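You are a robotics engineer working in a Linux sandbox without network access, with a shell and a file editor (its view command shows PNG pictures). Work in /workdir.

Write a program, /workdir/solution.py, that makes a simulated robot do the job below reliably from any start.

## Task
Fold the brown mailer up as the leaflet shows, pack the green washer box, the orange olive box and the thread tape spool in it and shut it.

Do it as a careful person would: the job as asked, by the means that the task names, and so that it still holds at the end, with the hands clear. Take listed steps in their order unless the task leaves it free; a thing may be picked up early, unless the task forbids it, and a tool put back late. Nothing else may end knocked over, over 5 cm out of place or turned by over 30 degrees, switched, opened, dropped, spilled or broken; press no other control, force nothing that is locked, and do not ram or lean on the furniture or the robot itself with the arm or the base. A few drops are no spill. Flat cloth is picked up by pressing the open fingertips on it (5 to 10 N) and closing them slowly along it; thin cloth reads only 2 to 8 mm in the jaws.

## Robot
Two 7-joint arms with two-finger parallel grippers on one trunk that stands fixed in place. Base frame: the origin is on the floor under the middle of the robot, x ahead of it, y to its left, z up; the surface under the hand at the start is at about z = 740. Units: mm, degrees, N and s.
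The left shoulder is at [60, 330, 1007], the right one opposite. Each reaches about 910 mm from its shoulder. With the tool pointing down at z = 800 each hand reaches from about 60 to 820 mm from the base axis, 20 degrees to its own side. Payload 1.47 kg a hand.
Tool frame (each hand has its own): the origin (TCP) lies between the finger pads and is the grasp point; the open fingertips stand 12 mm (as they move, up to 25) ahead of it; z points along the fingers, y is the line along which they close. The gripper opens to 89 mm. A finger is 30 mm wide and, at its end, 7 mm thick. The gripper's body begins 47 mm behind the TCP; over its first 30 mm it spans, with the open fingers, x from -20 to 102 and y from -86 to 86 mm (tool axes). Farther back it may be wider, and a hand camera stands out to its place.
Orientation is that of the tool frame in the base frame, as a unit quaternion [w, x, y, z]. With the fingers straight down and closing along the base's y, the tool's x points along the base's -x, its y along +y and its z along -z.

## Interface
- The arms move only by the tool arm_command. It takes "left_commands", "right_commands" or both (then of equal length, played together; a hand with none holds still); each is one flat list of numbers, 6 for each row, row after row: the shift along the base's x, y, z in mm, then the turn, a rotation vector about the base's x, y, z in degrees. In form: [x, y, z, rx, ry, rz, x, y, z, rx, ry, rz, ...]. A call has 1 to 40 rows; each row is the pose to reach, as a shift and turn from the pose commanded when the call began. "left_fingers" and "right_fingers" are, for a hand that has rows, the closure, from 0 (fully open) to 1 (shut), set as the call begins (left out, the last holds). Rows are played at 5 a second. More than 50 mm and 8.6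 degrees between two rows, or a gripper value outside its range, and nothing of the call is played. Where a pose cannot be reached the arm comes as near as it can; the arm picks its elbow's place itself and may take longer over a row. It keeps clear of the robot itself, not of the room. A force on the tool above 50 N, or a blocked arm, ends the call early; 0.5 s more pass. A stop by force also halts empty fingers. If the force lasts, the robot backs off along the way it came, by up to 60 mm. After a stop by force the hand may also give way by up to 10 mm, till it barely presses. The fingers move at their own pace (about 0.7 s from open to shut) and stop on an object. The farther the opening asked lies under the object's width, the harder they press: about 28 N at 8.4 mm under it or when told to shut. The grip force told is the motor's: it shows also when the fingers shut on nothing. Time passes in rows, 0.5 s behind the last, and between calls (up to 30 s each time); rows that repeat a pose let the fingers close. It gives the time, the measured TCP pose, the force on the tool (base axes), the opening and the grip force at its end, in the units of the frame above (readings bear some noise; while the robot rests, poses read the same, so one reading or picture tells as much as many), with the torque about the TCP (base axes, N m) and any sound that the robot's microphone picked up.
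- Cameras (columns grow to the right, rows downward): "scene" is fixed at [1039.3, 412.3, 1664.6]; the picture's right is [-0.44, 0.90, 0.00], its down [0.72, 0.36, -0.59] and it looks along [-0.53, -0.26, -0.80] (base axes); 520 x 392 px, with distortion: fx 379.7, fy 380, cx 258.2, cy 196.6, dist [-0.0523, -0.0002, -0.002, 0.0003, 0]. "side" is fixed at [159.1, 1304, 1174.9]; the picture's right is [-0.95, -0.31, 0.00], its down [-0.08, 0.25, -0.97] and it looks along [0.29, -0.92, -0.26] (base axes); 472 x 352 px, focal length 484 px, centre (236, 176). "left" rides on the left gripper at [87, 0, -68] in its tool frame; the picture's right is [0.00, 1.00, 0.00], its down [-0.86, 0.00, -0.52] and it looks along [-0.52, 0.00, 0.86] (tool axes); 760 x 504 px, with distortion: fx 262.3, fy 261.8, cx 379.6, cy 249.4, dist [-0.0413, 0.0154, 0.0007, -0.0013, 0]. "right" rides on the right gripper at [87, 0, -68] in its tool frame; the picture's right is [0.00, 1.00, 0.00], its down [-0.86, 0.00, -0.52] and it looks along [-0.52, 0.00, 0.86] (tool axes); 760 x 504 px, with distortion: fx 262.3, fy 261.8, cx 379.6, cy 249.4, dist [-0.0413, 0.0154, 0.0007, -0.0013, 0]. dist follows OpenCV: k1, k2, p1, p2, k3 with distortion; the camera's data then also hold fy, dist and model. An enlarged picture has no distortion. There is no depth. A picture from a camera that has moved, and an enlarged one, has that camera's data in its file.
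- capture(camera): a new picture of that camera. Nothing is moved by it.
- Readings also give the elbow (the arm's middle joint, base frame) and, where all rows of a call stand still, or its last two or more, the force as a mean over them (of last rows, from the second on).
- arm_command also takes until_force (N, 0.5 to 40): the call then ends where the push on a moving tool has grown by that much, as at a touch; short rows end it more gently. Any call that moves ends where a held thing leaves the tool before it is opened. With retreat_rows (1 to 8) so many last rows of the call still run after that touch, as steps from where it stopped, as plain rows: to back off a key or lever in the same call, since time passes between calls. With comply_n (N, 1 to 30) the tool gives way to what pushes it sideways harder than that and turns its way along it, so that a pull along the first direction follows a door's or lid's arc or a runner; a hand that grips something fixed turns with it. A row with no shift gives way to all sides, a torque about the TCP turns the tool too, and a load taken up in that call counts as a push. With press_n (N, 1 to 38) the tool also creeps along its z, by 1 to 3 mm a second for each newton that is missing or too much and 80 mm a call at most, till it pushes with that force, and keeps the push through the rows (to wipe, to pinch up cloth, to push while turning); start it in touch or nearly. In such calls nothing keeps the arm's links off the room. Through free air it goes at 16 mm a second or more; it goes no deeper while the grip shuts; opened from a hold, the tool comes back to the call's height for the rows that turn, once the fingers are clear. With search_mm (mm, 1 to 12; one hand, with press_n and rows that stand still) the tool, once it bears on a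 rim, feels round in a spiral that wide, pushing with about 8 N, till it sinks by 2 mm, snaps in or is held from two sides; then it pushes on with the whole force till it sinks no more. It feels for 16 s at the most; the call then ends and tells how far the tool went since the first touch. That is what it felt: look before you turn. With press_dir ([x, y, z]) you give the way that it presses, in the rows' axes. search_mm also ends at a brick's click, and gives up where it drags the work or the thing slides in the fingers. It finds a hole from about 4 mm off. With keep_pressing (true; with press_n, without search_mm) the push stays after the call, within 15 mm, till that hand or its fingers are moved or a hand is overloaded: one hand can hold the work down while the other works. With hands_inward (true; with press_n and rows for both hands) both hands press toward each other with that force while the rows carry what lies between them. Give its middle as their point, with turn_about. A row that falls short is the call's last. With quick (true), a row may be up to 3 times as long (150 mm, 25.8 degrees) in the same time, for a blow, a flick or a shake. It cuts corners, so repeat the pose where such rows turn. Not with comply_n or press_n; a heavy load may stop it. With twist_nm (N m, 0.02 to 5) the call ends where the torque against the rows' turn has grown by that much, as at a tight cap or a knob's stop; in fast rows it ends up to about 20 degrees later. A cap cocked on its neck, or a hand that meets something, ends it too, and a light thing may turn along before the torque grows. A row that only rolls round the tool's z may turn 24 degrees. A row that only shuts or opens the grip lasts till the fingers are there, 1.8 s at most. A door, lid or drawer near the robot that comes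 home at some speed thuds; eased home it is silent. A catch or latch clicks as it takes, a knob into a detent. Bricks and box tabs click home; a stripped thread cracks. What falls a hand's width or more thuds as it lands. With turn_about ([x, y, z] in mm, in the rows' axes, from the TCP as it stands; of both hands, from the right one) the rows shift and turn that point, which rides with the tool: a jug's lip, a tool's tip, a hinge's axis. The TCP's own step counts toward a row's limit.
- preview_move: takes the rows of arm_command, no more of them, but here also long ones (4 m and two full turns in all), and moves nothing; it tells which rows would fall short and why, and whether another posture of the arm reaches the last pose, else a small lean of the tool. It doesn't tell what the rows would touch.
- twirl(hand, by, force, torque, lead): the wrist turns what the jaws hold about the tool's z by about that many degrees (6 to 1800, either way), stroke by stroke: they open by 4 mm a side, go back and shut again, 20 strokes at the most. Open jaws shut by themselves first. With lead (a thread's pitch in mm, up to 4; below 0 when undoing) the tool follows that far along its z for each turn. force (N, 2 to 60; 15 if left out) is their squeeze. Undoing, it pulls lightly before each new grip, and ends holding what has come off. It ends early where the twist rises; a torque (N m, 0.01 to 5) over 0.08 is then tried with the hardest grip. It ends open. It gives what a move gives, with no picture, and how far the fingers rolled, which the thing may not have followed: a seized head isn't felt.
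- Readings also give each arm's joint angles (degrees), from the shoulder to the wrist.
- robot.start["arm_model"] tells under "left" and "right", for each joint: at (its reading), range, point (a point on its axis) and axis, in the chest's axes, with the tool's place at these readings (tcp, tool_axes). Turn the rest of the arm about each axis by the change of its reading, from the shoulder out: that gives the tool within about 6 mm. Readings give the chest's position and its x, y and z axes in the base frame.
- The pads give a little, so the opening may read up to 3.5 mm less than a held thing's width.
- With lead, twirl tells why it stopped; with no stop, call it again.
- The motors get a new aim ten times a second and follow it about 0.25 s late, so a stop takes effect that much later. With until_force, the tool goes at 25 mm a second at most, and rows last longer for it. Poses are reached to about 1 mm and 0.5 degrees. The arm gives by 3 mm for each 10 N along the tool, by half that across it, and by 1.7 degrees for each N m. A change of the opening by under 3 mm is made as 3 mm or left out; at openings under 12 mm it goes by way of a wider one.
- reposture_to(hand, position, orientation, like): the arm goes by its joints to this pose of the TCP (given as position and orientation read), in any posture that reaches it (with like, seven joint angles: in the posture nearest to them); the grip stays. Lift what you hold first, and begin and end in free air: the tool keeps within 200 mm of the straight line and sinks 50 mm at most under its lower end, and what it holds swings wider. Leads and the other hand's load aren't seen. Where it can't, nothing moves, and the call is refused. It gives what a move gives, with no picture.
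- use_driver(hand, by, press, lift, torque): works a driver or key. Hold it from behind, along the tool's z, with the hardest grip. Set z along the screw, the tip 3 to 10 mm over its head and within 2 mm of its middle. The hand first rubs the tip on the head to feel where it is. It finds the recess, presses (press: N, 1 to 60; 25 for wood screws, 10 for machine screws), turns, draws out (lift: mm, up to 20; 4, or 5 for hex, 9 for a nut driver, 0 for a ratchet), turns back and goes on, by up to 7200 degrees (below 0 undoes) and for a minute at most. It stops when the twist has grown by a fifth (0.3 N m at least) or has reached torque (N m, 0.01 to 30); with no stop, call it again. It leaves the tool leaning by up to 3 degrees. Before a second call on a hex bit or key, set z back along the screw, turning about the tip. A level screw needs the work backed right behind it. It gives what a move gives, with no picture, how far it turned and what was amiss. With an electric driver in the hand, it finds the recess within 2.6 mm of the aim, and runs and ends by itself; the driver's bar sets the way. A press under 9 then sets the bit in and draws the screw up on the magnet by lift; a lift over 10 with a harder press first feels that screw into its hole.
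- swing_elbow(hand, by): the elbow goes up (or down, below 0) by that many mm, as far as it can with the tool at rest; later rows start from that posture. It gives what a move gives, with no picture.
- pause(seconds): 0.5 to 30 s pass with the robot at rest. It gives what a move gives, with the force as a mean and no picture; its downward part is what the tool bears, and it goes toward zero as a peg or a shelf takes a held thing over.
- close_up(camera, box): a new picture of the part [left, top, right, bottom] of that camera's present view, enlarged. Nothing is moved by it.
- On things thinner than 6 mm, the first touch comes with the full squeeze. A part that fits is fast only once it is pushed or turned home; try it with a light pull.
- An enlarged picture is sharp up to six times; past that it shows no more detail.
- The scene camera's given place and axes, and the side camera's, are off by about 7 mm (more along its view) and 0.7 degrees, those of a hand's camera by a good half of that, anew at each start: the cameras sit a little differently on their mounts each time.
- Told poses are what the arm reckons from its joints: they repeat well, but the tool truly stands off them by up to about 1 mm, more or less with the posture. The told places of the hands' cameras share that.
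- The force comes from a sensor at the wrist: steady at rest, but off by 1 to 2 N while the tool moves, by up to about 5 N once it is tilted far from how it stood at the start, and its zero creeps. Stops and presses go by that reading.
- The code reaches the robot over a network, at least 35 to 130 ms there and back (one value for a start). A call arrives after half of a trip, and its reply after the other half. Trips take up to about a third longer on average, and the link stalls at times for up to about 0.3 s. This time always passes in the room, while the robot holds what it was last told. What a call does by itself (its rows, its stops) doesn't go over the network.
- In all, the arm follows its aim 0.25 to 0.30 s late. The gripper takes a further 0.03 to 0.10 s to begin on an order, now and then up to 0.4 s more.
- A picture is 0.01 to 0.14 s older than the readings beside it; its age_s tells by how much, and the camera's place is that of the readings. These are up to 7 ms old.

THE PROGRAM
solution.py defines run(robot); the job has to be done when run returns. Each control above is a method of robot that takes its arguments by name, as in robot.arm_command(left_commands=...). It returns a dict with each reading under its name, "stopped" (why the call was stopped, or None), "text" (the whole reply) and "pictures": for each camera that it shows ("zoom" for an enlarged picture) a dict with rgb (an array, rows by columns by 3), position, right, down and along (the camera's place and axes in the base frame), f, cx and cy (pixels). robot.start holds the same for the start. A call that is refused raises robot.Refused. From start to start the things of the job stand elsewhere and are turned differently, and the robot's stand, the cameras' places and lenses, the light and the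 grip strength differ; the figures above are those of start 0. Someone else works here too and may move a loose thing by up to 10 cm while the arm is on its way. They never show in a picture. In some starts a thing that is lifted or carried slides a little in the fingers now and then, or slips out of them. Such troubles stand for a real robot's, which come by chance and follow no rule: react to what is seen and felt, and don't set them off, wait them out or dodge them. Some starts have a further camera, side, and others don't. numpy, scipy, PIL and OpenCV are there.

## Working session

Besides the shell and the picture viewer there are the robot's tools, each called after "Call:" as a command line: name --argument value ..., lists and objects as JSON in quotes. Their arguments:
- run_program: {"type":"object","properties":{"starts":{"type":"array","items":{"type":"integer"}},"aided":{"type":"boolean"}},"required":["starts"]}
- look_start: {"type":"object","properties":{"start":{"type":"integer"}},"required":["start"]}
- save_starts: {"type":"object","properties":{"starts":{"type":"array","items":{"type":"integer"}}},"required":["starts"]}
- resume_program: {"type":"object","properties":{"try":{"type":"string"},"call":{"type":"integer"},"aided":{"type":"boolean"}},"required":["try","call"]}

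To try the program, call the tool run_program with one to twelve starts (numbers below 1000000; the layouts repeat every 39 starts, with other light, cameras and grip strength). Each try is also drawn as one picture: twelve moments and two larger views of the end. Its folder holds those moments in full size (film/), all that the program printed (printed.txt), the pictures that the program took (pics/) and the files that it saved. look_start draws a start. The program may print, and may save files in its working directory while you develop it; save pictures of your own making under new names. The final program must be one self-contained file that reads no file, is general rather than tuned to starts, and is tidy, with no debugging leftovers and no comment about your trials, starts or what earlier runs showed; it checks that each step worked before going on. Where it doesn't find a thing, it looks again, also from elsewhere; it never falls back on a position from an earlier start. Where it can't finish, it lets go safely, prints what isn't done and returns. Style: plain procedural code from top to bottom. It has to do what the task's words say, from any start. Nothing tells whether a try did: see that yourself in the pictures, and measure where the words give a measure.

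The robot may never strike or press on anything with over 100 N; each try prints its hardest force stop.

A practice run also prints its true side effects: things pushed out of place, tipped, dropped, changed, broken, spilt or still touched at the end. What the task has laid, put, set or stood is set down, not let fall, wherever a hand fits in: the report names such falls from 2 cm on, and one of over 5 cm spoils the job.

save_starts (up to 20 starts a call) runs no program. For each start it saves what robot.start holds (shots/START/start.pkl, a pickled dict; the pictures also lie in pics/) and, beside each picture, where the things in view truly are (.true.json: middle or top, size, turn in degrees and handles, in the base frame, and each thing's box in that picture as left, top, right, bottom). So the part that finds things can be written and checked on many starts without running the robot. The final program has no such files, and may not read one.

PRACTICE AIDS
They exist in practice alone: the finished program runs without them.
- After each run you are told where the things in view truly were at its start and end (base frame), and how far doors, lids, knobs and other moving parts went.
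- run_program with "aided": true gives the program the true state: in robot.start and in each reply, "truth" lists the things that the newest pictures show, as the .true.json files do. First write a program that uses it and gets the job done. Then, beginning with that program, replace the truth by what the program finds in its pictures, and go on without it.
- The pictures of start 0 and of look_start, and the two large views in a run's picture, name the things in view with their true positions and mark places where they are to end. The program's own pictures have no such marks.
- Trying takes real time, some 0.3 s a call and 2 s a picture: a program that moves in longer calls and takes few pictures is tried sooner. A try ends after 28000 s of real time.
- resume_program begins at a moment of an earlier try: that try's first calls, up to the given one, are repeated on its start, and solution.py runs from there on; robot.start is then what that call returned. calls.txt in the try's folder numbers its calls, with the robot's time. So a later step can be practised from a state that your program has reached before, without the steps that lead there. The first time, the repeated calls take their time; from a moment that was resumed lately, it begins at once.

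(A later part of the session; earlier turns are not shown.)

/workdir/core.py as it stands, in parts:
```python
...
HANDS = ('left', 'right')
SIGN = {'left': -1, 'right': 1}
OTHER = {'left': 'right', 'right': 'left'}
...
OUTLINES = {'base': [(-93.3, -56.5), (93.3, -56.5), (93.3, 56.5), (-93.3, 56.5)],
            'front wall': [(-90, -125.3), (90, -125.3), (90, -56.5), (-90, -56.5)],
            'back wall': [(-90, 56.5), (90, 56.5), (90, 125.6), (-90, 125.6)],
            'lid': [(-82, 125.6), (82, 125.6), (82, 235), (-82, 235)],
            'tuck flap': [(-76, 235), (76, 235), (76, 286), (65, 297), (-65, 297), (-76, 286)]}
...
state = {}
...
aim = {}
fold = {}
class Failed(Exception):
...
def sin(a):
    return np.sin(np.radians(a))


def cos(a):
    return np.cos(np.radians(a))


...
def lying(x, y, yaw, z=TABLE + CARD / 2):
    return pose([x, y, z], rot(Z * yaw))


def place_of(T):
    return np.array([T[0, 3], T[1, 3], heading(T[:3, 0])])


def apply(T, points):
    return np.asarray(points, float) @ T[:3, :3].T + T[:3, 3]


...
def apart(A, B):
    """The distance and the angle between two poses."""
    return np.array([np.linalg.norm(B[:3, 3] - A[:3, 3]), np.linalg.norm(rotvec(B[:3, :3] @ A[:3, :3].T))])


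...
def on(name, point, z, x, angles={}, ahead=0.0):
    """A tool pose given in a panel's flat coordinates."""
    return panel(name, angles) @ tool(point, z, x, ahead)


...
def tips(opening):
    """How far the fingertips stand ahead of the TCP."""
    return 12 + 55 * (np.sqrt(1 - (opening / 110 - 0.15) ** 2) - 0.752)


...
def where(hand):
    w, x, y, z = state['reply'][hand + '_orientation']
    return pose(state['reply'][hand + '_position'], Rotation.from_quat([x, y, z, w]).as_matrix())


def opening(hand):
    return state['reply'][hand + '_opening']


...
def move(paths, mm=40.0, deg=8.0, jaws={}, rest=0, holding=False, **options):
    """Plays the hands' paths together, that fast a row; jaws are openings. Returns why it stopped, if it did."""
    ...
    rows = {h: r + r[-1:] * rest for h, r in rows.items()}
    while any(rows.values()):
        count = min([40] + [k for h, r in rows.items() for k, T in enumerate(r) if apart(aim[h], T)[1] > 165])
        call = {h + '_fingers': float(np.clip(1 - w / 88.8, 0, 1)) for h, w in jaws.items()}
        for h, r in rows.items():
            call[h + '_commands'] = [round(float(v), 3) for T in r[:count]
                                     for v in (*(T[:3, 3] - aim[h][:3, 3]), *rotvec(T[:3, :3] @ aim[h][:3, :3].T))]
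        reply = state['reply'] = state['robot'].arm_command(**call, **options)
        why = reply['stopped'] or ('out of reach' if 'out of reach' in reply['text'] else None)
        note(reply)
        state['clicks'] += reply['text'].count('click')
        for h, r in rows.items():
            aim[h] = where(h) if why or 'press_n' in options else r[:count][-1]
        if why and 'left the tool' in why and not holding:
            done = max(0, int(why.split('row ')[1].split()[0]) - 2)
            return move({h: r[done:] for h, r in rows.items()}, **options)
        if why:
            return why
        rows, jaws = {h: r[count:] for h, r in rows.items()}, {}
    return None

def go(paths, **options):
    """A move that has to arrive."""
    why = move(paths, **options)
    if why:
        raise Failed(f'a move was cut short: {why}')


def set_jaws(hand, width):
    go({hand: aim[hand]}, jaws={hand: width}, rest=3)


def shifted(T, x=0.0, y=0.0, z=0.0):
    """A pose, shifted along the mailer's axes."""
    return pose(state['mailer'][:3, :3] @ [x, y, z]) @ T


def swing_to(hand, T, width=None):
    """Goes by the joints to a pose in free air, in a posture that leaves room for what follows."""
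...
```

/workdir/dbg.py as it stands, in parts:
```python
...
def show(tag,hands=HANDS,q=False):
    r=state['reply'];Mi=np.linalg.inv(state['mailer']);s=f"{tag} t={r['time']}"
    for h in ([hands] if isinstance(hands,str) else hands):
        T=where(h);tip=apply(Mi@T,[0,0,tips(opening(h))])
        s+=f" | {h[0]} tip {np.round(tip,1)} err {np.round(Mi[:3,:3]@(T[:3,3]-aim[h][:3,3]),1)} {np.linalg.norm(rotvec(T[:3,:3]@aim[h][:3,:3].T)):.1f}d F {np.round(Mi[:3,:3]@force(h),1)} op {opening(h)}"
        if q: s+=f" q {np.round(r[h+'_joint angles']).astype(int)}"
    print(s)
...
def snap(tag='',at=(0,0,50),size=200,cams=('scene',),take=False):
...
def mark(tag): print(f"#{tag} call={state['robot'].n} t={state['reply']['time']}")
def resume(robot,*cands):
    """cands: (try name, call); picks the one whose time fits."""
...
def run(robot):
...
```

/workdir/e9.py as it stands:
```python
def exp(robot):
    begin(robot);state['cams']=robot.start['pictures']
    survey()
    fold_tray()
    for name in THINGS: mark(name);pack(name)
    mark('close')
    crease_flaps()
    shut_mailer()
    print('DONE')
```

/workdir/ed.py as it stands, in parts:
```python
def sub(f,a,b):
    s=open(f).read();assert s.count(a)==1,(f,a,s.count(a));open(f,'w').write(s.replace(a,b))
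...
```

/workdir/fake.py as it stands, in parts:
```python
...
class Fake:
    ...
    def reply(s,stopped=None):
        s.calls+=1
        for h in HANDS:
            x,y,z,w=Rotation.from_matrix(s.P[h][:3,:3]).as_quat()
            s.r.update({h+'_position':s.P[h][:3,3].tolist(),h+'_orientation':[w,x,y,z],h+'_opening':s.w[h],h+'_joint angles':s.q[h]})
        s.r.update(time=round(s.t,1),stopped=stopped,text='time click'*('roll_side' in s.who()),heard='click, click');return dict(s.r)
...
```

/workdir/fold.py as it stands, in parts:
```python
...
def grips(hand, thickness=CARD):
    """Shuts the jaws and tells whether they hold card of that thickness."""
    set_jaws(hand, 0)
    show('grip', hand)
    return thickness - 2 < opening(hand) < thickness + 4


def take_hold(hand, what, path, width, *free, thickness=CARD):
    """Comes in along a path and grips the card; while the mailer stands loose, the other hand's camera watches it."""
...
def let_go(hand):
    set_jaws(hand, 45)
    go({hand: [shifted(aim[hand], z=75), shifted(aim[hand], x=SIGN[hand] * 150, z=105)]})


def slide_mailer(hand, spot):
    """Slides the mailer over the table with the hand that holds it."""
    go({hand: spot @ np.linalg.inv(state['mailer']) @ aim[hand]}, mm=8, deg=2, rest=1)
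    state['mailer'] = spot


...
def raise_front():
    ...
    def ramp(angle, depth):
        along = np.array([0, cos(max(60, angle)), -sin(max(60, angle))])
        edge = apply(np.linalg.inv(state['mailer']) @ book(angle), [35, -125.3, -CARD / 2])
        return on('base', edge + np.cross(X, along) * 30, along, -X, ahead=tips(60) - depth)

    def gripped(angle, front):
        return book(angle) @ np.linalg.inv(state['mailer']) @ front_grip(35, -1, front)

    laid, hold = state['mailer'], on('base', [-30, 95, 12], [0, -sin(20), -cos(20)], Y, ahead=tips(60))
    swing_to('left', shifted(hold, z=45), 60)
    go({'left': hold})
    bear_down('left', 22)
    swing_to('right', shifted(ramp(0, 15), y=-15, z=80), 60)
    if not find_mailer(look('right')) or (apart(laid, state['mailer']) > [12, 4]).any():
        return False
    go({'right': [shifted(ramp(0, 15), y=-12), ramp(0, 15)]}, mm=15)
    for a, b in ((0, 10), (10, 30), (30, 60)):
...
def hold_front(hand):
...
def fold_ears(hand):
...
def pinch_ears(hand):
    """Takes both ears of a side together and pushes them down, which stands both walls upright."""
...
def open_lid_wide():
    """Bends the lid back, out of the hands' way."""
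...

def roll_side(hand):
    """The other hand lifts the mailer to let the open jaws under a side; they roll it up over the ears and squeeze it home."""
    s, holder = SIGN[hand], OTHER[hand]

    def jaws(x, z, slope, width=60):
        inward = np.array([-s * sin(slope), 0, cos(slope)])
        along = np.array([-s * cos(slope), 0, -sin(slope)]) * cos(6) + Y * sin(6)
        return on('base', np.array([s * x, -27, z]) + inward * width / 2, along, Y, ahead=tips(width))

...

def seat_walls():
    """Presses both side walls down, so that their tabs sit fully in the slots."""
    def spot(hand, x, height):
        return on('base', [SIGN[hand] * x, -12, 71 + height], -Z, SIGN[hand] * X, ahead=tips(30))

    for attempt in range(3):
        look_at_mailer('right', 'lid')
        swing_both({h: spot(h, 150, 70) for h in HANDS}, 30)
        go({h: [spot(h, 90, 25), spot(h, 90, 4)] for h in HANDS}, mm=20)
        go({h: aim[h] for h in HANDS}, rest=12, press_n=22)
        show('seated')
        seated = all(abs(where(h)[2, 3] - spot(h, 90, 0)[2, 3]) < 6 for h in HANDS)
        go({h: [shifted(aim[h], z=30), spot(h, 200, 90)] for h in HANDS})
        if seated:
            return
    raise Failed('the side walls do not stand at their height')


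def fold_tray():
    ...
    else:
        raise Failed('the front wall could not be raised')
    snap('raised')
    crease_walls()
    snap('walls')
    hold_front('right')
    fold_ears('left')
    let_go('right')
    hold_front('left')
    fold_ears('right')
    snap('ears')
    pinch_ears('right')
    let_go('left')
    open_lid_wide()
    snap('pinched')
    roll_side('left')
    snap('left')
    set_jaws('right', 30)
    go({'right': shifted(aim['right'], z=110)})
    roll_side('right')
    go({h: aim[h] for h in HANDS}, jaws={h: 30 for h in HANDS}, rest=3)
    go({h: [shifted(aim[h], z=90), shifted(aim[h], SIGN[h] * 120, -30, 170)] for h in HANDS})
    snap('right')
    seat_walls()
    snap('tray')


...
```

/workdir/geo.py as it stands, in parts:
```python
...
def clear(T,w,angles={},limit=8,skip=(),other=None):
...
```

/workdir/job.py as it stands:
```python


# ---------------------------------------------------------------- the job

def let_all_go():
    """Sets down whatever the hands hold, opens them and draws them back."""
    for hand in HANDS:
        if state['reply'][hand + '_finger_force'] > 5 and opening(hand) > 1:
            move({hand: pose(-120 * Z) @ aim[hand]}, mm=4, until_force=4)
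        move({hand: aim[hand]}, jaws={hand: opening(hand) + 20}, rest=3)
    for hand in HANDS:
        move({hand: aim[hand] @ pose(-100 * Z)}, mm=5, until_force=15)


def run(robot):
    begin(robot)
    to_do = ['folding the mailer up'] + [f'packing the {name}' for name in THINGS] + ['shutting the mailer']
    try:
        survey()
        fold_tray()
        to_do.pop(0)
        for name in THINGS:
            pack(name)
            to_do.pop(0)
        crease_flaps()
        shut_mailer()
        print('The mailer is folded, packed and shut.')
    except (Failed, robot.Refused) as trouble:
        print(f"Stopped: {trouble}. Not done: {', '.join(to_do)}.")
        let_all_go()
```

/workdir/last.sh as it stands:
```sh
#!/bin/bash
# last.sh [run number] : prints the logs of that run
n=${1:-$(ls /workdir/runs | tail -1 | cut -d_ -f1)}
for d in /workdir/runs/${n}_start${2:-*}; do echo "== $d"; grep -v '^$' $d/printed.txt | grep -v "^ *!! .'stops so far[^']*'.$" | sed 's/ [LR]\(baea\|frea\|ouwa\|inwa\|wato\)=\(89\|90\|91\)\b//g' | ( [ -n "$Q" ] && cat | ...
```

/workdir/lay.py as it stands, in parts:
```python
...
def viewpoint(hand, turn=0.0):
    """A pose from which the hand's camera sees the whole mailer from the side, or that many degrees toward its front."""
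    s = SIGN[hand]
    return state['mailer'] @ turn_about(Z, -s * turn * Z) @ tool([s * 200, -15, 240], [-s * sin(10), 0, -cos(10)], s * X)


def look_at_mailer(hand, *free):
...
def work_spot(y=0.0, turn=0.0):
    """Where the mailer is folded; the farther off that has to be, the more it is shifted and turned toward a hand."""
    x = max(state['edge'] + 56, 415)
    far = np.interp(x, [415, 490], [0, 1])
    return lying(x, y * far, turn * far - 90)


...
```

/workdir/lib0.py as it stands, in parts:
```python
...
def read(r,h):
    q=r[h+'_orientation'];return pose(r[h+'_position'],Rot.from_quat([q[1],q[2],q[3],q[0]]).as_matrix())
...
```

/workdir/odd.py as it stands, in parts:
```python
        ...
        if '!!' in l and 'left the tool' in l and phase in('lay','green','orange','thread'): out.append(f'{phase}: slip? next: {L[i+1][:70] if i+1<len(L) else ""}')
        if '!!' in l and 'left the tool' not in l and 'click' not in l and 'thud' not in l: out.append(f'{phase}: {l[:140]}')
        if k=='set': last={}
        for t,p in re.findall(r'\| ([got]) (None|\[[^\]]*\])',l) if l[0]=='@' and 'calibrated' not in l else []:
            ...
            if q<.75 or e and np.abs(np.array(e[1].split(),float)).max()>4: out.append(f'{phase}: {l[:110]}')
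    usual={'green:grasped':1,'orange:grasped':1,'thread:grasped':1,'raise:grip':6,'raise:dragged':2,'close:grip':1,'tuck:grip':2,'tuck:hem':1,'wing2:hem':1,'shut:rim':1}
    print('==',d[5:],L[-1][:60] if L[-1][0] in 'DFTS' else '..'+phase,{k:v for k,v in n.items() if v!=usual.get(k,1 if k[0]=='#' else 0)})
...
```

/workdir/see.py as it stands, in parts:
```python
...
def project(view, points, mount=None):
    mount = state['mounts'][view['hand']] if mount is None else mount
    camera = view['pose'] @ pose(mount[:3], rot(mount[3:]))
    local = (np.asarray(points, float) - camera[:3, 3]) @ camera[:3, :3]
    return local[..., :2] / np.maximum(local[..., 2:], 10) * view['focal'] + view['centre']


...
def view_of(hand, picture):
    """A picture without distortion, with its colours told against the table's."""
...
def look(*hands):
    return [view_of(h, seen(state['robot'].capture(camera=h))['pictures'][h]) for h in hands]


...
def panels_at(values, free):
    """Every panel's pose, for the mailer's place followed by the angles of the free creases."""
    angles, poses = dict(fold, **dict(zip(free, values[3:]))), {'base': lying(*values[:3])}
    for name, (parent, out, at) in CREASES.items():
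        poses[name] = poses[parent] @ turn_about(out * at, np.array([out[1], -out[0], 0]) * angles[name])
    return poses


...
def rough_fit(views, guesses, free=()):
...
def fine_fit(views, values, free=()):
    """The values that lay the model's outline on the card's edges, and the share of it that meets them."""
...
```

```bash
cd /workdir && cp core.py see.py lay.py fold.py job.py bak/ && cat ed.py && python3 - <<'E'
from ed import *
sub('core.py',"""        why = reply['stopped'] or ('out of reach' if 'out of reach' in reply['text'] else None)
""","""        short = 'out of reach' in reply['text']
        far = any((apart(where(h), r[:count][-1]) > [10, 4]).any() for h, r in rows.items())
        why = reply['stopped'] or ('out of reach' if short and far else None)
""")
sub('core.py',"aim[h] = where(h) if why or 'press_n' in options else r[:count][-1]","aim[h] = where(h) if why or short or 'press_n' in options else r[:count][-1]")
sub('fold.py',"on('base', [-30, 95, 12], [0, -sin(20)","on('base', [-40, 95, 12], [0, -sin(20)")
s=open('fold.py').read()
a=s.index('def roll_side(hand):');b=s.index('def seat_walls():')
s=s[:a]+'''def rolling(hand, x, z, slope, width=60):
    """The pose with the outer fingertip at that place on the hand's side of the mailer, and the fingers that steep."""
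    s = SIGN[hand]
    inward = np.array([-s * sin(slope), 0, cos(slope)])
    along = np.array([-s * cos(slope), 0, -sin(slope)]) * cos(6) + Y * sin(6)
    return on('base', np.array([s * x, -27, z]) + inward * width / 2, along, Y, ahead=tips(width))


def get_under(hand):
    """The other hand lifts the mailer to let the open jaws under a side; returns whether it has kept its hold."""
    holder = OTHER[hand]
    level = aim[holder]
    swing_to(hand, rolling(hand, 300, 90, 20), 60)
    before, = look(holder)
    go({holder: shifted(level, z=116), hand: rolling(hand, 300, 30, 20)}, mm=15)
    go({hand: [rolling(hand, 270, 22, 20), rolling(hand, 232, 22, 20)]}, mm=15)
    move({holder: [shifted(level, z=95), level], hand: [aim[hand], rolling(hand, 208, 22, 20)]}, mm=12, until_force=15)
    show('lowered')
    snap('down')
    if apart(aim[holder], level)[0] > 6:
        return False
    go({holder: level, hand: rolling(hand, 208, 22, 20)}, mm=4)
    after, = look(holder)
    changed = (np.abs(after['card'] - before['card']) > 0.5).sum() / before['card'].sum()
    show(f'changed {changed:.3f}', holder)
    return changed < 0.3 and opening(holder) > 1


def roll_side(hand):
    """Rolls a side up over the ears and squeezes it home; returns whether its tabs have clicked into the slots."""
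    def jaws(*args):
        return rolling(hand, *args)

    clicks = state['clicks']
    if not get_under(hand):
        go({hand: [jaws(290, 26, 20), jaws(300, 90, 20)]}, mm=20)
        return False
    for path in ([(165, 22, 20), (142, 32, 20), (125, 52, 20), (96.5, 57, 20)], [(96.5, 56, 40), (96, 53, 55), (96, 47, 68), (96, 42, 90)]):
        go({hand: [jaws(*p) for p in path]}, mm=8, deg=4, rest=2)
        snap('plough')
    for width, z in ((46, 32), (36, 15)):
        go({hand: jaws(96, z, 90, width)}, jaws={hand: width}, mm=6, rest=1)
    go({hand: jaws(94.8, 15, 90, 9.7)}, jaws={hand: 0}, rest=5)
    snap('squeezed')
    for depth in (-2, -7, -7):
        if not 7 < opening(hand) < 13:
            break
        go({hand: jaws(94.8, depth, 90, 9.7)}, mm=3, rest=2)
        show('dragged', hand)
        go({hand: jaws(94.8, 10, 90, 9.7)}, mm=4, rest=1)
        go({hand: jaws(94.8, 9, 90, 9.7)}, jaws={hand: 24}, rest=3)
        if grips(hand, 9) and state['clicks'] > clicks:
            fold.update({f'{hand} {part}': 90 for part in ('outer wall', 'wall top', 'inner wall', 'front ear', 'back ear')})
            return True
    go({hand: [jaws(96, 42, 90), jaws(150, 110, 90), jaws(280, 130, 90)]}, jaws={hand: 60}, mm=8)
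    fold.update({f'{hand} {part}': 50 for part in ('outer wall', 'wall top', 'inner wall')})
    return False


def look_afresh(hand, *free):
    """After a side has not been rolled up, lets the mailer go and finds out how it and its creases have sprung back."""
    set_jaws(OTHER[hand], 30)
    go({OTHER[hand]: shifted(aim[OTHER[hand]], z=110)}, mm=15)
    look_at_mailer(OTHER[hand], 'lid', f'{hand} outer wall', f'{hand} inner wall', *free)
    snap('afresh')


def fold_left_side():
    for attempt in range(4):
        hold_front('left')
        fold_ears('right')
        snap('ears')
        pinch_ears('right')
        let_go('left')
        open_lid_wide()
        snap('pinched')
        mark('left')
        if roll_side('left'):
            set_jaws('right', 30)
            go({'right': shifted(aim['right'], z=110)})
            return
        fold.update({'front wall': 72, 'back wall': 62})
        look_afresh('left', 'front wall', 'back wall')
    raise Failed('the left side wall could not be rolled up')


def fold_right_side():
    for attempt in range(4):
        mark('right')
        if roll_side('right'):
            go({h: aim[h] for h in HANDS}, jaws={h: 30 for h in HANDS}, rest=3)
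            go({h: [shifted(aim[h], z=90), shifted(aim[h], SIGN[h] * 120, -30, 170)] for h in HANDS})
            return
        look_afresh('right')
        take_hold('left', 'side wall', lambda: [rolling('left', 94.8, z, 90, 9.7) for z in (120, 9)], 30, 'lid', thickness=9)
        slide_mailer('left', work_spot())
    raise Failed('the right side wall could not be rolled up')


'''+s[b:]
a=s.index("    hold_front('left')\n    fold_ears('right')\n    snap('ears')\n    pinch_ears('right')\n    let_go('left')\n    open_lid_wide()\n    snap('pinched')\n    roll_side");b=s.index("    snap('right')\n    seat_walls()")
s=s[:a]+"    fold_left_side()\n    snap('left')\n    fold_right_side()\n"+s[b:]
open('fold.py','w').write(s)
E
cat > e10.py <<'E'
def exp(robot):
    name,call=resume(robot,('043_start57',166))
    if not roll_side('left'):
        fold.update({'front wall': 72, 'back wall': 62})
        look_afresh('left', 'front wall', 'back wall')
        fold_left_side()
    fold_right_side()
    seat_walls()
    snap('tray')
E
./mk.sh core.py see.py lay.py fold.py dbg.py e10.py; sed -n '/^def fold_tray/,/^# ---/p' fold.py
```

```text
def sub(f,a,b):
    s=open(f).read();assert s.count(a)==1,(f,a,s.count(a));open(f,'w').write(s.replace(a,b))
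def cut(f,a,b,new):
    s=open(f).read();i=s.index(a);j=s.index(b,i) if b else len(s);open(f,'w').write(s[:i]+new+s[j:])
def fold_tray():
    for attempt in range(3):
        lay_blank()
        mark('raise')
        if raise_front():
            break
        for hand in HANDS:
            rise(hand)
    else:
        raise Failed('the front wall could not be raised')
    snap('raised')
    crease_walls()
    snap('walls')
    hold_front('right')
    fold_ears('left')
    let_go('right')
    fold_left_side()
    snap('left')
    fold_right_side()
    snap('right')
    seat_walls()
    snap('tray')


# ---------------------------------------------------------------- packing
```

Call:
resume_program --try "043_start57" --call 166 --aided true

```text
start 57: the program ran to its end; ended at 524 s after 108 calls; force stops 0; side effects: none; picture: runs/045_start57/film.png
truly, at the start (base frame, mm): brown mailer middle [501.0, 13.0, 741.0], turned -100.0 degrees; green washer box middle [463.0, 330.0, 748.0], turned -95.0 degrees; brown mailer inside top [505.0, 12.0, 743.0], turned -100.0 degrees; orange olive box middle [660.0, 239.0, 748.0], turned 58.0 degrees; thread tape spool middle [541.0, -308.0, 748.0], turned 62.0 degrees; brown mailer right back ear middle [569.0, -116.0, 741.0], turned to 0.0 degrees (shut 90.0, open 0.0); brown mailer right inner wall middle [465.0, -187.0, 741.0], turned to 0.0 degrees (shut 90.0, open 0.0); brown mailer right wall top middle [471.0, -151.0, 741.0], turned to 0.0 degrees (shut 90.0, open 0.0); brown mailer right lid wing middle [659.0, -125.0, 741.0], turned to 0.0 degrees (shut 90.0, open 0.0); brown mailer right outer wall middle [478.0, -113.0, 741.0], turned to -0.0 degrees (shut 90.0, open 0.0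); brown mailer back wall middle [590.0, -3.0, 741.0], turned to -0.0 degrees (shut 90.0, open 0.0); brown mailer right front ear middle [392.0, -85.0, 741.0], turned to -0.0 degrees (shut 90.0, open 0.0); brown mailer lid middle [678.0, -19.0, 741.0], turned to -0.0 degrees (shut 90.0, open 0.0); brown mailer left front ear middle [433.0, 142.0, 741.0], turned to -0.0 degrees (shut 90.0, open 0.0); brown mailer left wall top middle [530.0, 176.0, 741.0], turned to 0.0 degrees (shut 90.0, open 0.0); brown mailer left inner wall middle [536.0, 213.0, 741.0], turned to 0.0 degrees (shut 90.0, open 0.0)
truly, at the end (base frame, mm): brown mailer middle [450.0, 9.0, 741.0], turned -92.0 degrees; green washer box middle [538.0, 331.0, 748.0], turned -94.0 degrees; brown mailer inside top [454.0, 9.0, 743.0], turned -92.0 degrees; orange olive box middle [654.0, 330.0, 748.0], turned 60.0 degrees; thread tape spool middle [541.0, -308.0, 748.0], turned 62.0 degrees; brown mailer right lid wing middle [520.0, -101.0, 863.0], turned to -0.1 degrees (shut 90.0, open 0.0); brown mailer left lid wing middle [528.0, 114.0, 863.0], turned to 0.3 degrees (shut 90.0, open 0.0); brown mailer right wall top middle [447.0, -81.0, 811.0], turned to 89.7 degrees (shut 90.0, open 0.0); brown mailer left wall top middle [454.0, 99.0, 811.0], turned to 89.4 degrees (shut 90.0, open 0.0); brown mailer right outer wall middle [447.0, -85.0, 776.0], turned to 89.6 degrees (shut 90.0, open 0.0); brown mailer left outer wall middle [454.0, 102.0, 776.0], turned to 89.6 degrees (shut 90.0, open 0.0); brown mailer right front ear middle [415.0, -80.0, 775.0], turned to 89.5 degrees (shut 90.0, open 0.0); brown mailer right inner wall middle [447.0, -77.0, 777.0], turned to 89.7 degrees (shut 90.0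, open 0.0); brown mailer left front ear middle [422.0, 100.0, 775.0], turned to 89.5 degrees (shut 90.0, open 0.0); brown mailer left inner wall middle [454.0, 95.0, 777.0], turned to 90.0 degrees (shut 90.0, open 0.0); brown mailer right back ear middle [479.0, -82.0, 775.0], turned to 89.5 degrees (shut 90.0, open 0.0)
truly, parts that move: brown mailer right back ear turns from 90 (shut) to 0 (open) degrees: 0 at the start, -1.3 to 142.8 on the way, 89.5 at the end; brown mailer right inner wall turns from 90 (shut) to 0 (open) degrees: 0 at the start, 0 to 109.7 on the way, 89.7 at the end; brown mailer right wall top turns from 90 (shut) to 0 (open) degrees: 0 at the start, 0 to 99.6 on the way, 89.7 at the end; brown mailer right lid wing turns from 90 (shut) to 0 (open) degrees: 0 at the start, -0.1 to 0.5 on the way, -0.1 at the end; brown mailer right outer wall turns from 90 (shut) to 0 (open) degrees: -0 at the start, -0 to 90.4 on the way, 89.6 at the end; brown mailer back wall turns from 90 (shut) to 0 (open) degrees: -0 at the start, -0 to 91.5 on the way, 86.9 at the end; brown mailer right front ear turns from 90 (shut) to 0 (open) degrees: -0 at the start, -1.8 to 159.3 on the way, 89.5 at the end; brown mailer lid turns from 90 (shut) to 0 (open) degrees: -0 at the start, -17.4 to 1.8 on the way, -16.8 at the end
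```

```bash
cd /workdir && ./last.sh 045 57 | grep -v '^ear t\|^plough\|^grip'
```

```text
== /workdir/runs/045_start57
resumed 043_start57 166 [437.6 1.8 -88.8]
lowered t=325.2 | l tip [-204.5 -27.5 50.4] err [0. 0. 0.] 0.0d F [0.3 0.8 -0.3] op 60.4 | r tip [88.3 4.3 38.] err [0. 0. 0.] 0.0d F [-1.1 -0.6 0.8] op 2.9
down ANG bawa=80 frwa=71 Lfrea=82 Rbaea=86 Rfrea=82 ([448.0, 8.0, 741.0], -93.0, 0)
@ mailer t=338.9 match 0.96 [447.8 8.9 -92.6] ERR [-0.2 2.2 0.4] li=-14 Louwa=2/0 Linwa=-3/1 frwa=71 bawa=65
afresh ANG Lbaea=72 Lfrea=82 Rbaea=75 Rfrea=82 ([448.0, 7.0, 741.0], -93.0, 0)
@ mailer t=338.9 match 0.96 [447.8 8.9 -92.6] ERR [-0.2 2.2 0.5] frwa=71 bawa=65 li=-14
@ mailer t=344.7 match 0.96 [447.8 8.8 -92.6] ERR [-0.2 2.1 0.3] frwa=71/71 bawa=65/66 li=-14/-16
@ mailer t=349.7 match 0.95 [449.8 8.5 -92.3] ERR [-0. 2.3 -0.] bawa=61/61
ears ANG bawa=53 frwa=90 Lbaea=72 Lfrea=82 Rbaea=78 Rfrea=87 ([450.0, 6.0, 742.0], -92.0, 0)
pushed t=397.4 | r tip [89.1 2.6 2.6] err [-3.2 10.9 17.8] 1.6d F [3.2 3.1 29.4] op 3.1
pushed ANG bawa=90 frwa=92 Lbaea=72 Lfrea=82 Rbaea=92 Rfrea=92 ([448.0, 8.0, 741.0], -91.0, 0)
settled t=400.2 | r tip [90.5 2.1 3.4] err [-0. -0.5 -0.2] 0.2d F [1.1 -1.4 -0.3] op 3.1
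pinched ANG bawa=88 frwa=89 li=-17 ([451.0, 8.0, 742.0], -93.0, 0)
#left call=217 t=418.7
lowered t=433.2 | l tip [-198.2 -27.5 50.] err [-0.5 -0.5 -0.2] 0.2d F [-0.7 0.5 -0.8] op 60.0 | r tip [90.5 2.8 5.] err [0.2 0.1 1.4] 0.6d F [0.7 -0.5 2.4] op 3.1
down ANG bawa=87 frwa=89 Linwa=13 Louwa=19 Lwato=30 ([449.0, 8.0, 744.0], -92.0, 1)
changed 0.021 t=434.7 | r tip [90.6 2.8 5.] err [0.3 0.1 1.4] 0.5d F [0.2 0. 2.4] op 3.1
squeezed ANG bawa=86 frwa=88 Linwa=107 Lwato=73 ([451.0, 9.0, 741.0], -92.0, 0)
 !! ['heard: click, click']
dragged t=453.9 | l tip [-89.3 -25.4 15.1] err [0.8 1.4 17.1] 0.7d F [-7.7 -14.1 38.1] op 9.6
#right call=240 t=461.6
lowered t=475.0 | l tip [-90.1 -27.7 9.2] err [-0.2 -0.7 0.2] 0.2d F [-0.5 -0.3 0.3] op 9.2 | r tip [197.8 -26.8 49.8] err [0.1 0.2 -0.3] 0.1d F [0.3 2.8 -3.6] op 59.5
down ANG bawa=87 frwa=88 Linwa=98 Lwato=82 Rfrea=87 Rinwa=6 Rouwa=37 Rwato=7 ([450.0, 9.0, 743.0], -92.0, 1)
changed 0.028 t=476.8 | l tip [-90.1 -27.6 9.4] err [-0.1 -0.6 0.4] 0.1d F [-0.4 -0.2 0.2] op 9.2
squeezed ANG frwa=88 Linwa=98 Lwato=82 Rinwa=110 Rwato=70 ([450.0, 9.0, 742.0], -92.0, 0)
 !! ['heard: click, click']
dragged t=497.0 | r tip [89. -26.4 15.4] err [-1. 0.5 17.4] 0.5d F [9.6 -12.3 37.9] op 9.6
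@ mailer t=509.9 match 0.94 [449.3 11.2 -91.8] ERR [-1. 2.2 0.3] li=-19
seated t=520.9 | l tip [-88.4 -11.4 69.9] err [0. 0. 0.] 0.0d F [-2. -6.4 18.8] op 31.9 | r tip [88.3 -10.7 70.2] err [0. 0. 0.] 0.0d F [3.3 -5.1 18.7] op 31.2
 !! ['stopped in row 3 (left hand): the held thing left the tool; the commanded pose is now the measured one']
tray ANG ([450.0, 9.0, 741.0], -92.0, 0)
```

```bash
cd /workdir && python3 - <<'E'
from ed import *
sub('fold.py',"for depth in (-2, -7, -7):","for depth in (-2, -6, -6):")
sub('fold.py',"go({hand: jaws(94.8, depth, 90, 9.7)}, mm=3, rest=2)","move({hand: jaws(94.8, depth, 90, 9.7)}, mm=3, rest=2, until_force=40)")
sub('fold.py',"changed < 0.3 and","changed < 0.15 and")
sub('odd.py',"        if k=='set': last={}","        if k=='changed' and float(l.split()[1])>.05: out.append(f'{phase}: {l[:30]}')\n        if k=='set': last={}")
sub('odd.py',"'raise:grip':6,'raise:dragged':2,","'raise:grip':4,'left:grip':1,'right:grip':1,'left:dragged':1,'right:dragged':1,")
sub('odd.py',"and 'thud' not in l: out","and 'thud' not in l and 'out of' not in l or 'out of reach' in l: out")
E
./mk.sh core.py see.py lay.py fold.py dbg.py e9.py; export OMP_NUM_THREADS=1; timeout 500 python3 fake.py 11 -q 2>&1 | tail -12 | cut -c1-200
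```

```text
  ## swing_to<sticks_out<crease_wing right big swing [-24   2   0 125  62  85  47] -> [  27   -4    0  113    0   72 -145]
#shut call=301 t=585.8
  ## swing_to<hold_rim<shut_mailer left big swing [  27  -12    0  150  -19   22 -145] -> [ 14   5   0 123  23  52  81]
  ## swing_to<look_at_mailer<hold_rim right big swing [  14  -15    0  123    0   71 -158] -> [  8 -17   0 133  11  62 101]
@ mailer t=603.1 match 1.00 [488.9 -49.3 -97.7] li=3 tufl=59
@ mailer t=640.4 match 0.70 [490.7 -52.6 -97.9] li=66
@ mailer t=641.5 match 0.99 [492.5 -55.7 -98. ] li=65 tufl=89
@ mailer t=675.6 match 0.71 [494.3 -58.9 -98.2] li=69
@ mailer t=676.7 match 1.00 [496.1 -62.  -98.2] li=68 tufl=89
@ mailer t=705.3 match 0.71 [497.9 -65.3 -98.5] li=69
FAILED the lid does not stay shut
time 705 calls 316 pictures 44
```

```bash
cd /workdir && cat > t7.py <<'E'
import pickle,sys,glob
exec(open('core.py').read()+open('see.py').read()+open('dbg.py').read().split('def run(')[0])
ims=[]
for d in sys.argv[1:]:
    S=pickle.load(open(d+'/shots.pkl','rb'));t,pics,truth,fo,m,mo,ca=S[-1]
    state.update(mailer=lying(*m),mounts=mo,casts=ca);fold.clear();fold.update(fo)
    h=list(pics)[0];v=view_of(h,pics[h]);known=np.r_[m,fo['lid']]
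    r=rough_fit([v],[known],('lid',));val,match=fine_fit([v],r,('lid',))
    print(d,np.round(known),np.round(r),np.round(val),round(match,2),[(x['name'][13:],x['now']) for x in truth or [] if x['name'].endswith(('lid','flap'))])
    im=cv2.undistort(pics[h]['rgb'],np.array([[v['focal'][0],0,v['centre'][0]],[0,v['focal'][1],v['centre'][1]],[0,0,1]]),pics[h]['dist'])
    for n,T in panels_at(val,('lid',)).items():
        cv2.polylines(im,[np.int32(project(v,apply(T,np.c_[OUTLINES[n],np.zeros(len(OUTLINES[n]))])))],True,(255,0,0),1)
    ims.append(im[100:400,200:560])
ims+=[ims[0]*0]*(-len(ims)%3)
Image.fromarray(np.vstack([np.hstack(ims[i:i+3]) for i in range(0,len(ims),3)])).save('v/a.png')
E
python3 t7.py runs/043_start{79,54,56,58,61,62}
```

```text
runs/043_start79 [486. -44. -99.  90.] [484. -44. -99.  90.] [485. -44. -98.  89.] 0.99 []
runs/043_start54 [487. -42. -98.  90.] [487. -40. -98.  90.] [487. -42. -98.  92.] 0.99 []
runs/043_start56 [436. -13. -93.  90.] [434. -13. -92. 120.] [436. -13. -92. 124.] 0.97 []
runs/043_start58 [437. -12. -92.  90.] [437. -10. -92.  90.] [437. -12. -92. 106.] 0.98 []
runs/043_start61 [435. -12. -93.  90.] [431. -10. -93.  90.] [432. -13. -92. 102.] 0.97 []
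runs/043_start62 [436. -13. -93.  90.] [434. -11. -93.  90.] [434. -13. -92.  85.] 0.99 []
```

View /workdir/v/a.png

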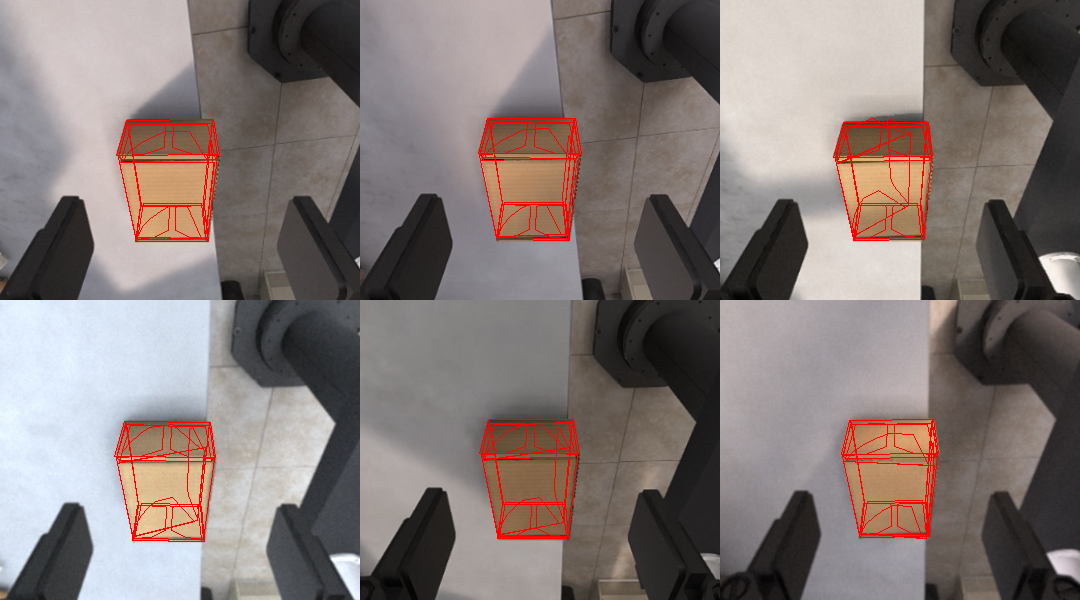

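```bash
cd /workdir && G='^(end|shut|tucked) ' ./last.sh 04[23] 2>/dev/null | grep -v '^==' | grep '^end' | cut -c1-150; grep -h '^end' runs/04[23]*/printed.txt | grep ANG | sed 's/ [LR]\(baea\|frea\|ouwa\|inwa\|wato\)=\(89\|90\|91\)\b//g' | cut -c1-150; cat > t8.py <<'E'
import pickle,sys,glob
exec(open('core.py').read()+open('see.py').read()+open('dbg.py').read().split('def run(')[0])
S=pickle.load(open('/tmp/fk/shots.pkl','rb'));t,pics,truth,fo,m,mo,ca=[s for s in S if s[0]>630][0]
state.update(mailer=lying(*m),mounts=mo,casts=ca);fold.clear();fold.update(fo);print(fo)
h=list(pics)[0];v=view_of(h,pics[h]);known=np.r_[m,fo['lid']]
r=rough_fit([v],[known],('lid',));val,match=fine_fit([v],r,('lid',));print(known,r,val,match)
Image.fromarray(np.hstack([pics[h]['rgb'],np.uint8(v['card'][...,None].repeat(3,2)*255)])).save('v/a.png')
E
python3 t8.py
```

```text
end ANG Lliwi=93 Rliwi=94 ([436.0, -15.0, 741.0], -93.0, 0)
end ANG Lliwi=92 Rliwi=93 ([436.0, -14.0, 741.0], -93.0, 0)
end ANG Lliwi=92 Rliwi=93 ([436.0, -14.0, 741.0], -93.0, 0)
end ANG Lliwi=91 Lwato=88 Rliwi=93 Rwato=88 ([415.0, 0.0, 741.0], -90.0, 0)
end ANG Lliwi=92 Lwato=88 Rliwi=94 Rwato=88 ([414.0, -1.0, 741.0], -90.0, 0)
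end ANG Lliwi=93 Lwato=88 Rliwi=93 Rwato=88 ([487.0, -44.0, 741.0], -99.0, 0)
end ANG Lliwi=92 Rliwi=93 ([488.0, -46.0, 741.0], -99.0, 0)
end ANG Lliwi=91 Rliwi=93 ([488.0, -45.0, 741.0], -99.0, 0)
end ANG Linwa=92 Lliwi=91 Lwato=88 Rliwi=92 ([487.0, -43.0, 741.0], -98.0, 0)
end ANG Lliwi=91 Rliwi=92 ([436.0, -14.0, 741.0], -92.0, 0)
end t=342.0 | l tip [-93.6 -23.3 20.9] err [-3.5 3.5 6.] 1.0d F [-7.4 3.3 11.3] op 17.6 | r tip [87.9 10.5 23.2] err [-2.6 5.8 17.4] 1.5d F [2.9 -4.4 
end ANG Lliwi=91 Rliwi=93 ([438.0, -14.0, 741.0], -93.0, 0)
end t=171.1 | l tip [-30.7 92.5 5.2] err [0.1 0.3 0.] 0.2d F [-1.9 -1.4 22.4] op 61.5 | r tip [35.9 52.9 149.8] err [0. 0. 0.] 0.0d F [1.9 -1.6 3.5] o
end ANG Lliwi=92 Rliwi=92 Rwato=88 ([433.0, -13.0, 741.0], -92.0, 0)
end ANG Lliwi=91 Lwato=88 Rliwi=92 ([435.0, -14.0, 741.0], -92.0, 0)
end ANG Lliwi=91 Rliwi=92 ([486.0, -44.0, 741.0], -98.0, 0)
end   ANG Lliwi=93 Rliwi=94 ([436.0, -15.0, 741.0], -93.0, 0)
end   ANG Lliwi=92 Rliwi=93 ([436.0, -14.0, 741.0], -93.0, 0)
end   ANG Lliwi=92 Rliwi=93 ([436.0, -14.0, 741.0], -93.0, 0)
end   ANG Lliwi=91 Lwato=88 Rliwi=93 Rwato=88 ([415.0, 0.0, 741.0], -90.0, 0)
end   ANG Lliwi=92 Lwato=88 Rliwi=94 Rwato=88 ([414.0, -1.0, 741.0], -90.0, 0)
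end   ANG Lliwi=93 Lwato=88 Rliwi=93 Rwato=88 ([487.0, -44.0, 741.0], -99.0, 0)
end   ANG Lliwi=92 Rliwi=93 ([488.0, -46.0, 741.0], -99.0, 0)
end   ANG Lliwi=91 Rliwi=93 ([488.0, -45.0, 741.0], -99.0, 0)
end   ANG Linwa=92 Lliwi=91 Lwato=88 Rliwi=92 ([487.0, -43.0, 741.0], -98.0, 0)
end   ANG Lliwi=91 Rliwi=92 ([436.0, -14.0, 741.0], -92.0, 0)
end   ANG Lliwi=91 Rliwi=93 ([438.0, -14.0, 741.0], -93.0, 0)
end   ANG Lliwi=92 Rliwi=92 Rwato=88 ([433.0, -13.0, 741.0], -92.0, 0)
end   ANG Lliwi=91 Lwato=88 Rliwi=92 ([435.0, -14.0, 741.0], -92.0, 0)
end   ANG Lliwi=91 Rliwi=92 ([486.0, -44.0, 741.0], -98.0, 0)
{'front wall': 90, 'back wall': 90, 'lid': 90, 'tuck flap': 90, 'left front ear': 90, 'left back ear': 90, 'left outer wall': 90, 'left wall top': 90, 'left inner wall': 90, 'left lid wing': 90, 'right front ear': 90, 'right back ear': 90, 'right outer wall': 90, 'right wall top': 90, 'right inner wall': 90, 'right lid wing': 90}
[488.90704176 -49.32123698 -97.73880383  90.        ] [488.90704176 -45.32123698 -95.73880383  90.        ] [490.7087294  -52.56445034 -97.94457708  65.86452437] 0.6985645933014354
```

```bash
cd /workdir && python3 - <<'E'
from ed import *
sub('fold.py',"""        look_at_mailer('right', 'lid')
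        snap('end', size=150)
        if fold['lid'] > 80:
""","""        swing_to('right', viewpoint('right'), 80)
        guesses = [np.r_[place_of(state['mailer']), lid] for lid in (90, 45)]
        fold['lid'] = rough_fit(look('right'), guesses, ['lid'])[3]
        show(f"lid {fold['lid']:.0f}", 'right')
        snap('end', size=150)
        if fold['lid'] > 82:
""")
E
./mk.sh core.py see.py lay.py fold.py dbg.py e9.py; export OMP_NUM_THREADS=1; timeout 500 python3 fake.py 11 -q 2>&1 | grep -v '^@\|big swing' | tail -22 | cut -c1-200
```

```text
==== start 11
#raise call=46 t=69.8
#left call=140 t=274.6
#right call=159 t=309.5
#green washer box call=187 t=363.2
#orange olive box call=206 t=395.1
#thread tape spool call=224 t=425.8
#close call=242 t=463.8
#tuck call=250 t=474.6
#wing2 call=282 t=542.9
#shut call=301 t=585.8
DONE
time 640 calls 283 pictures 40
```

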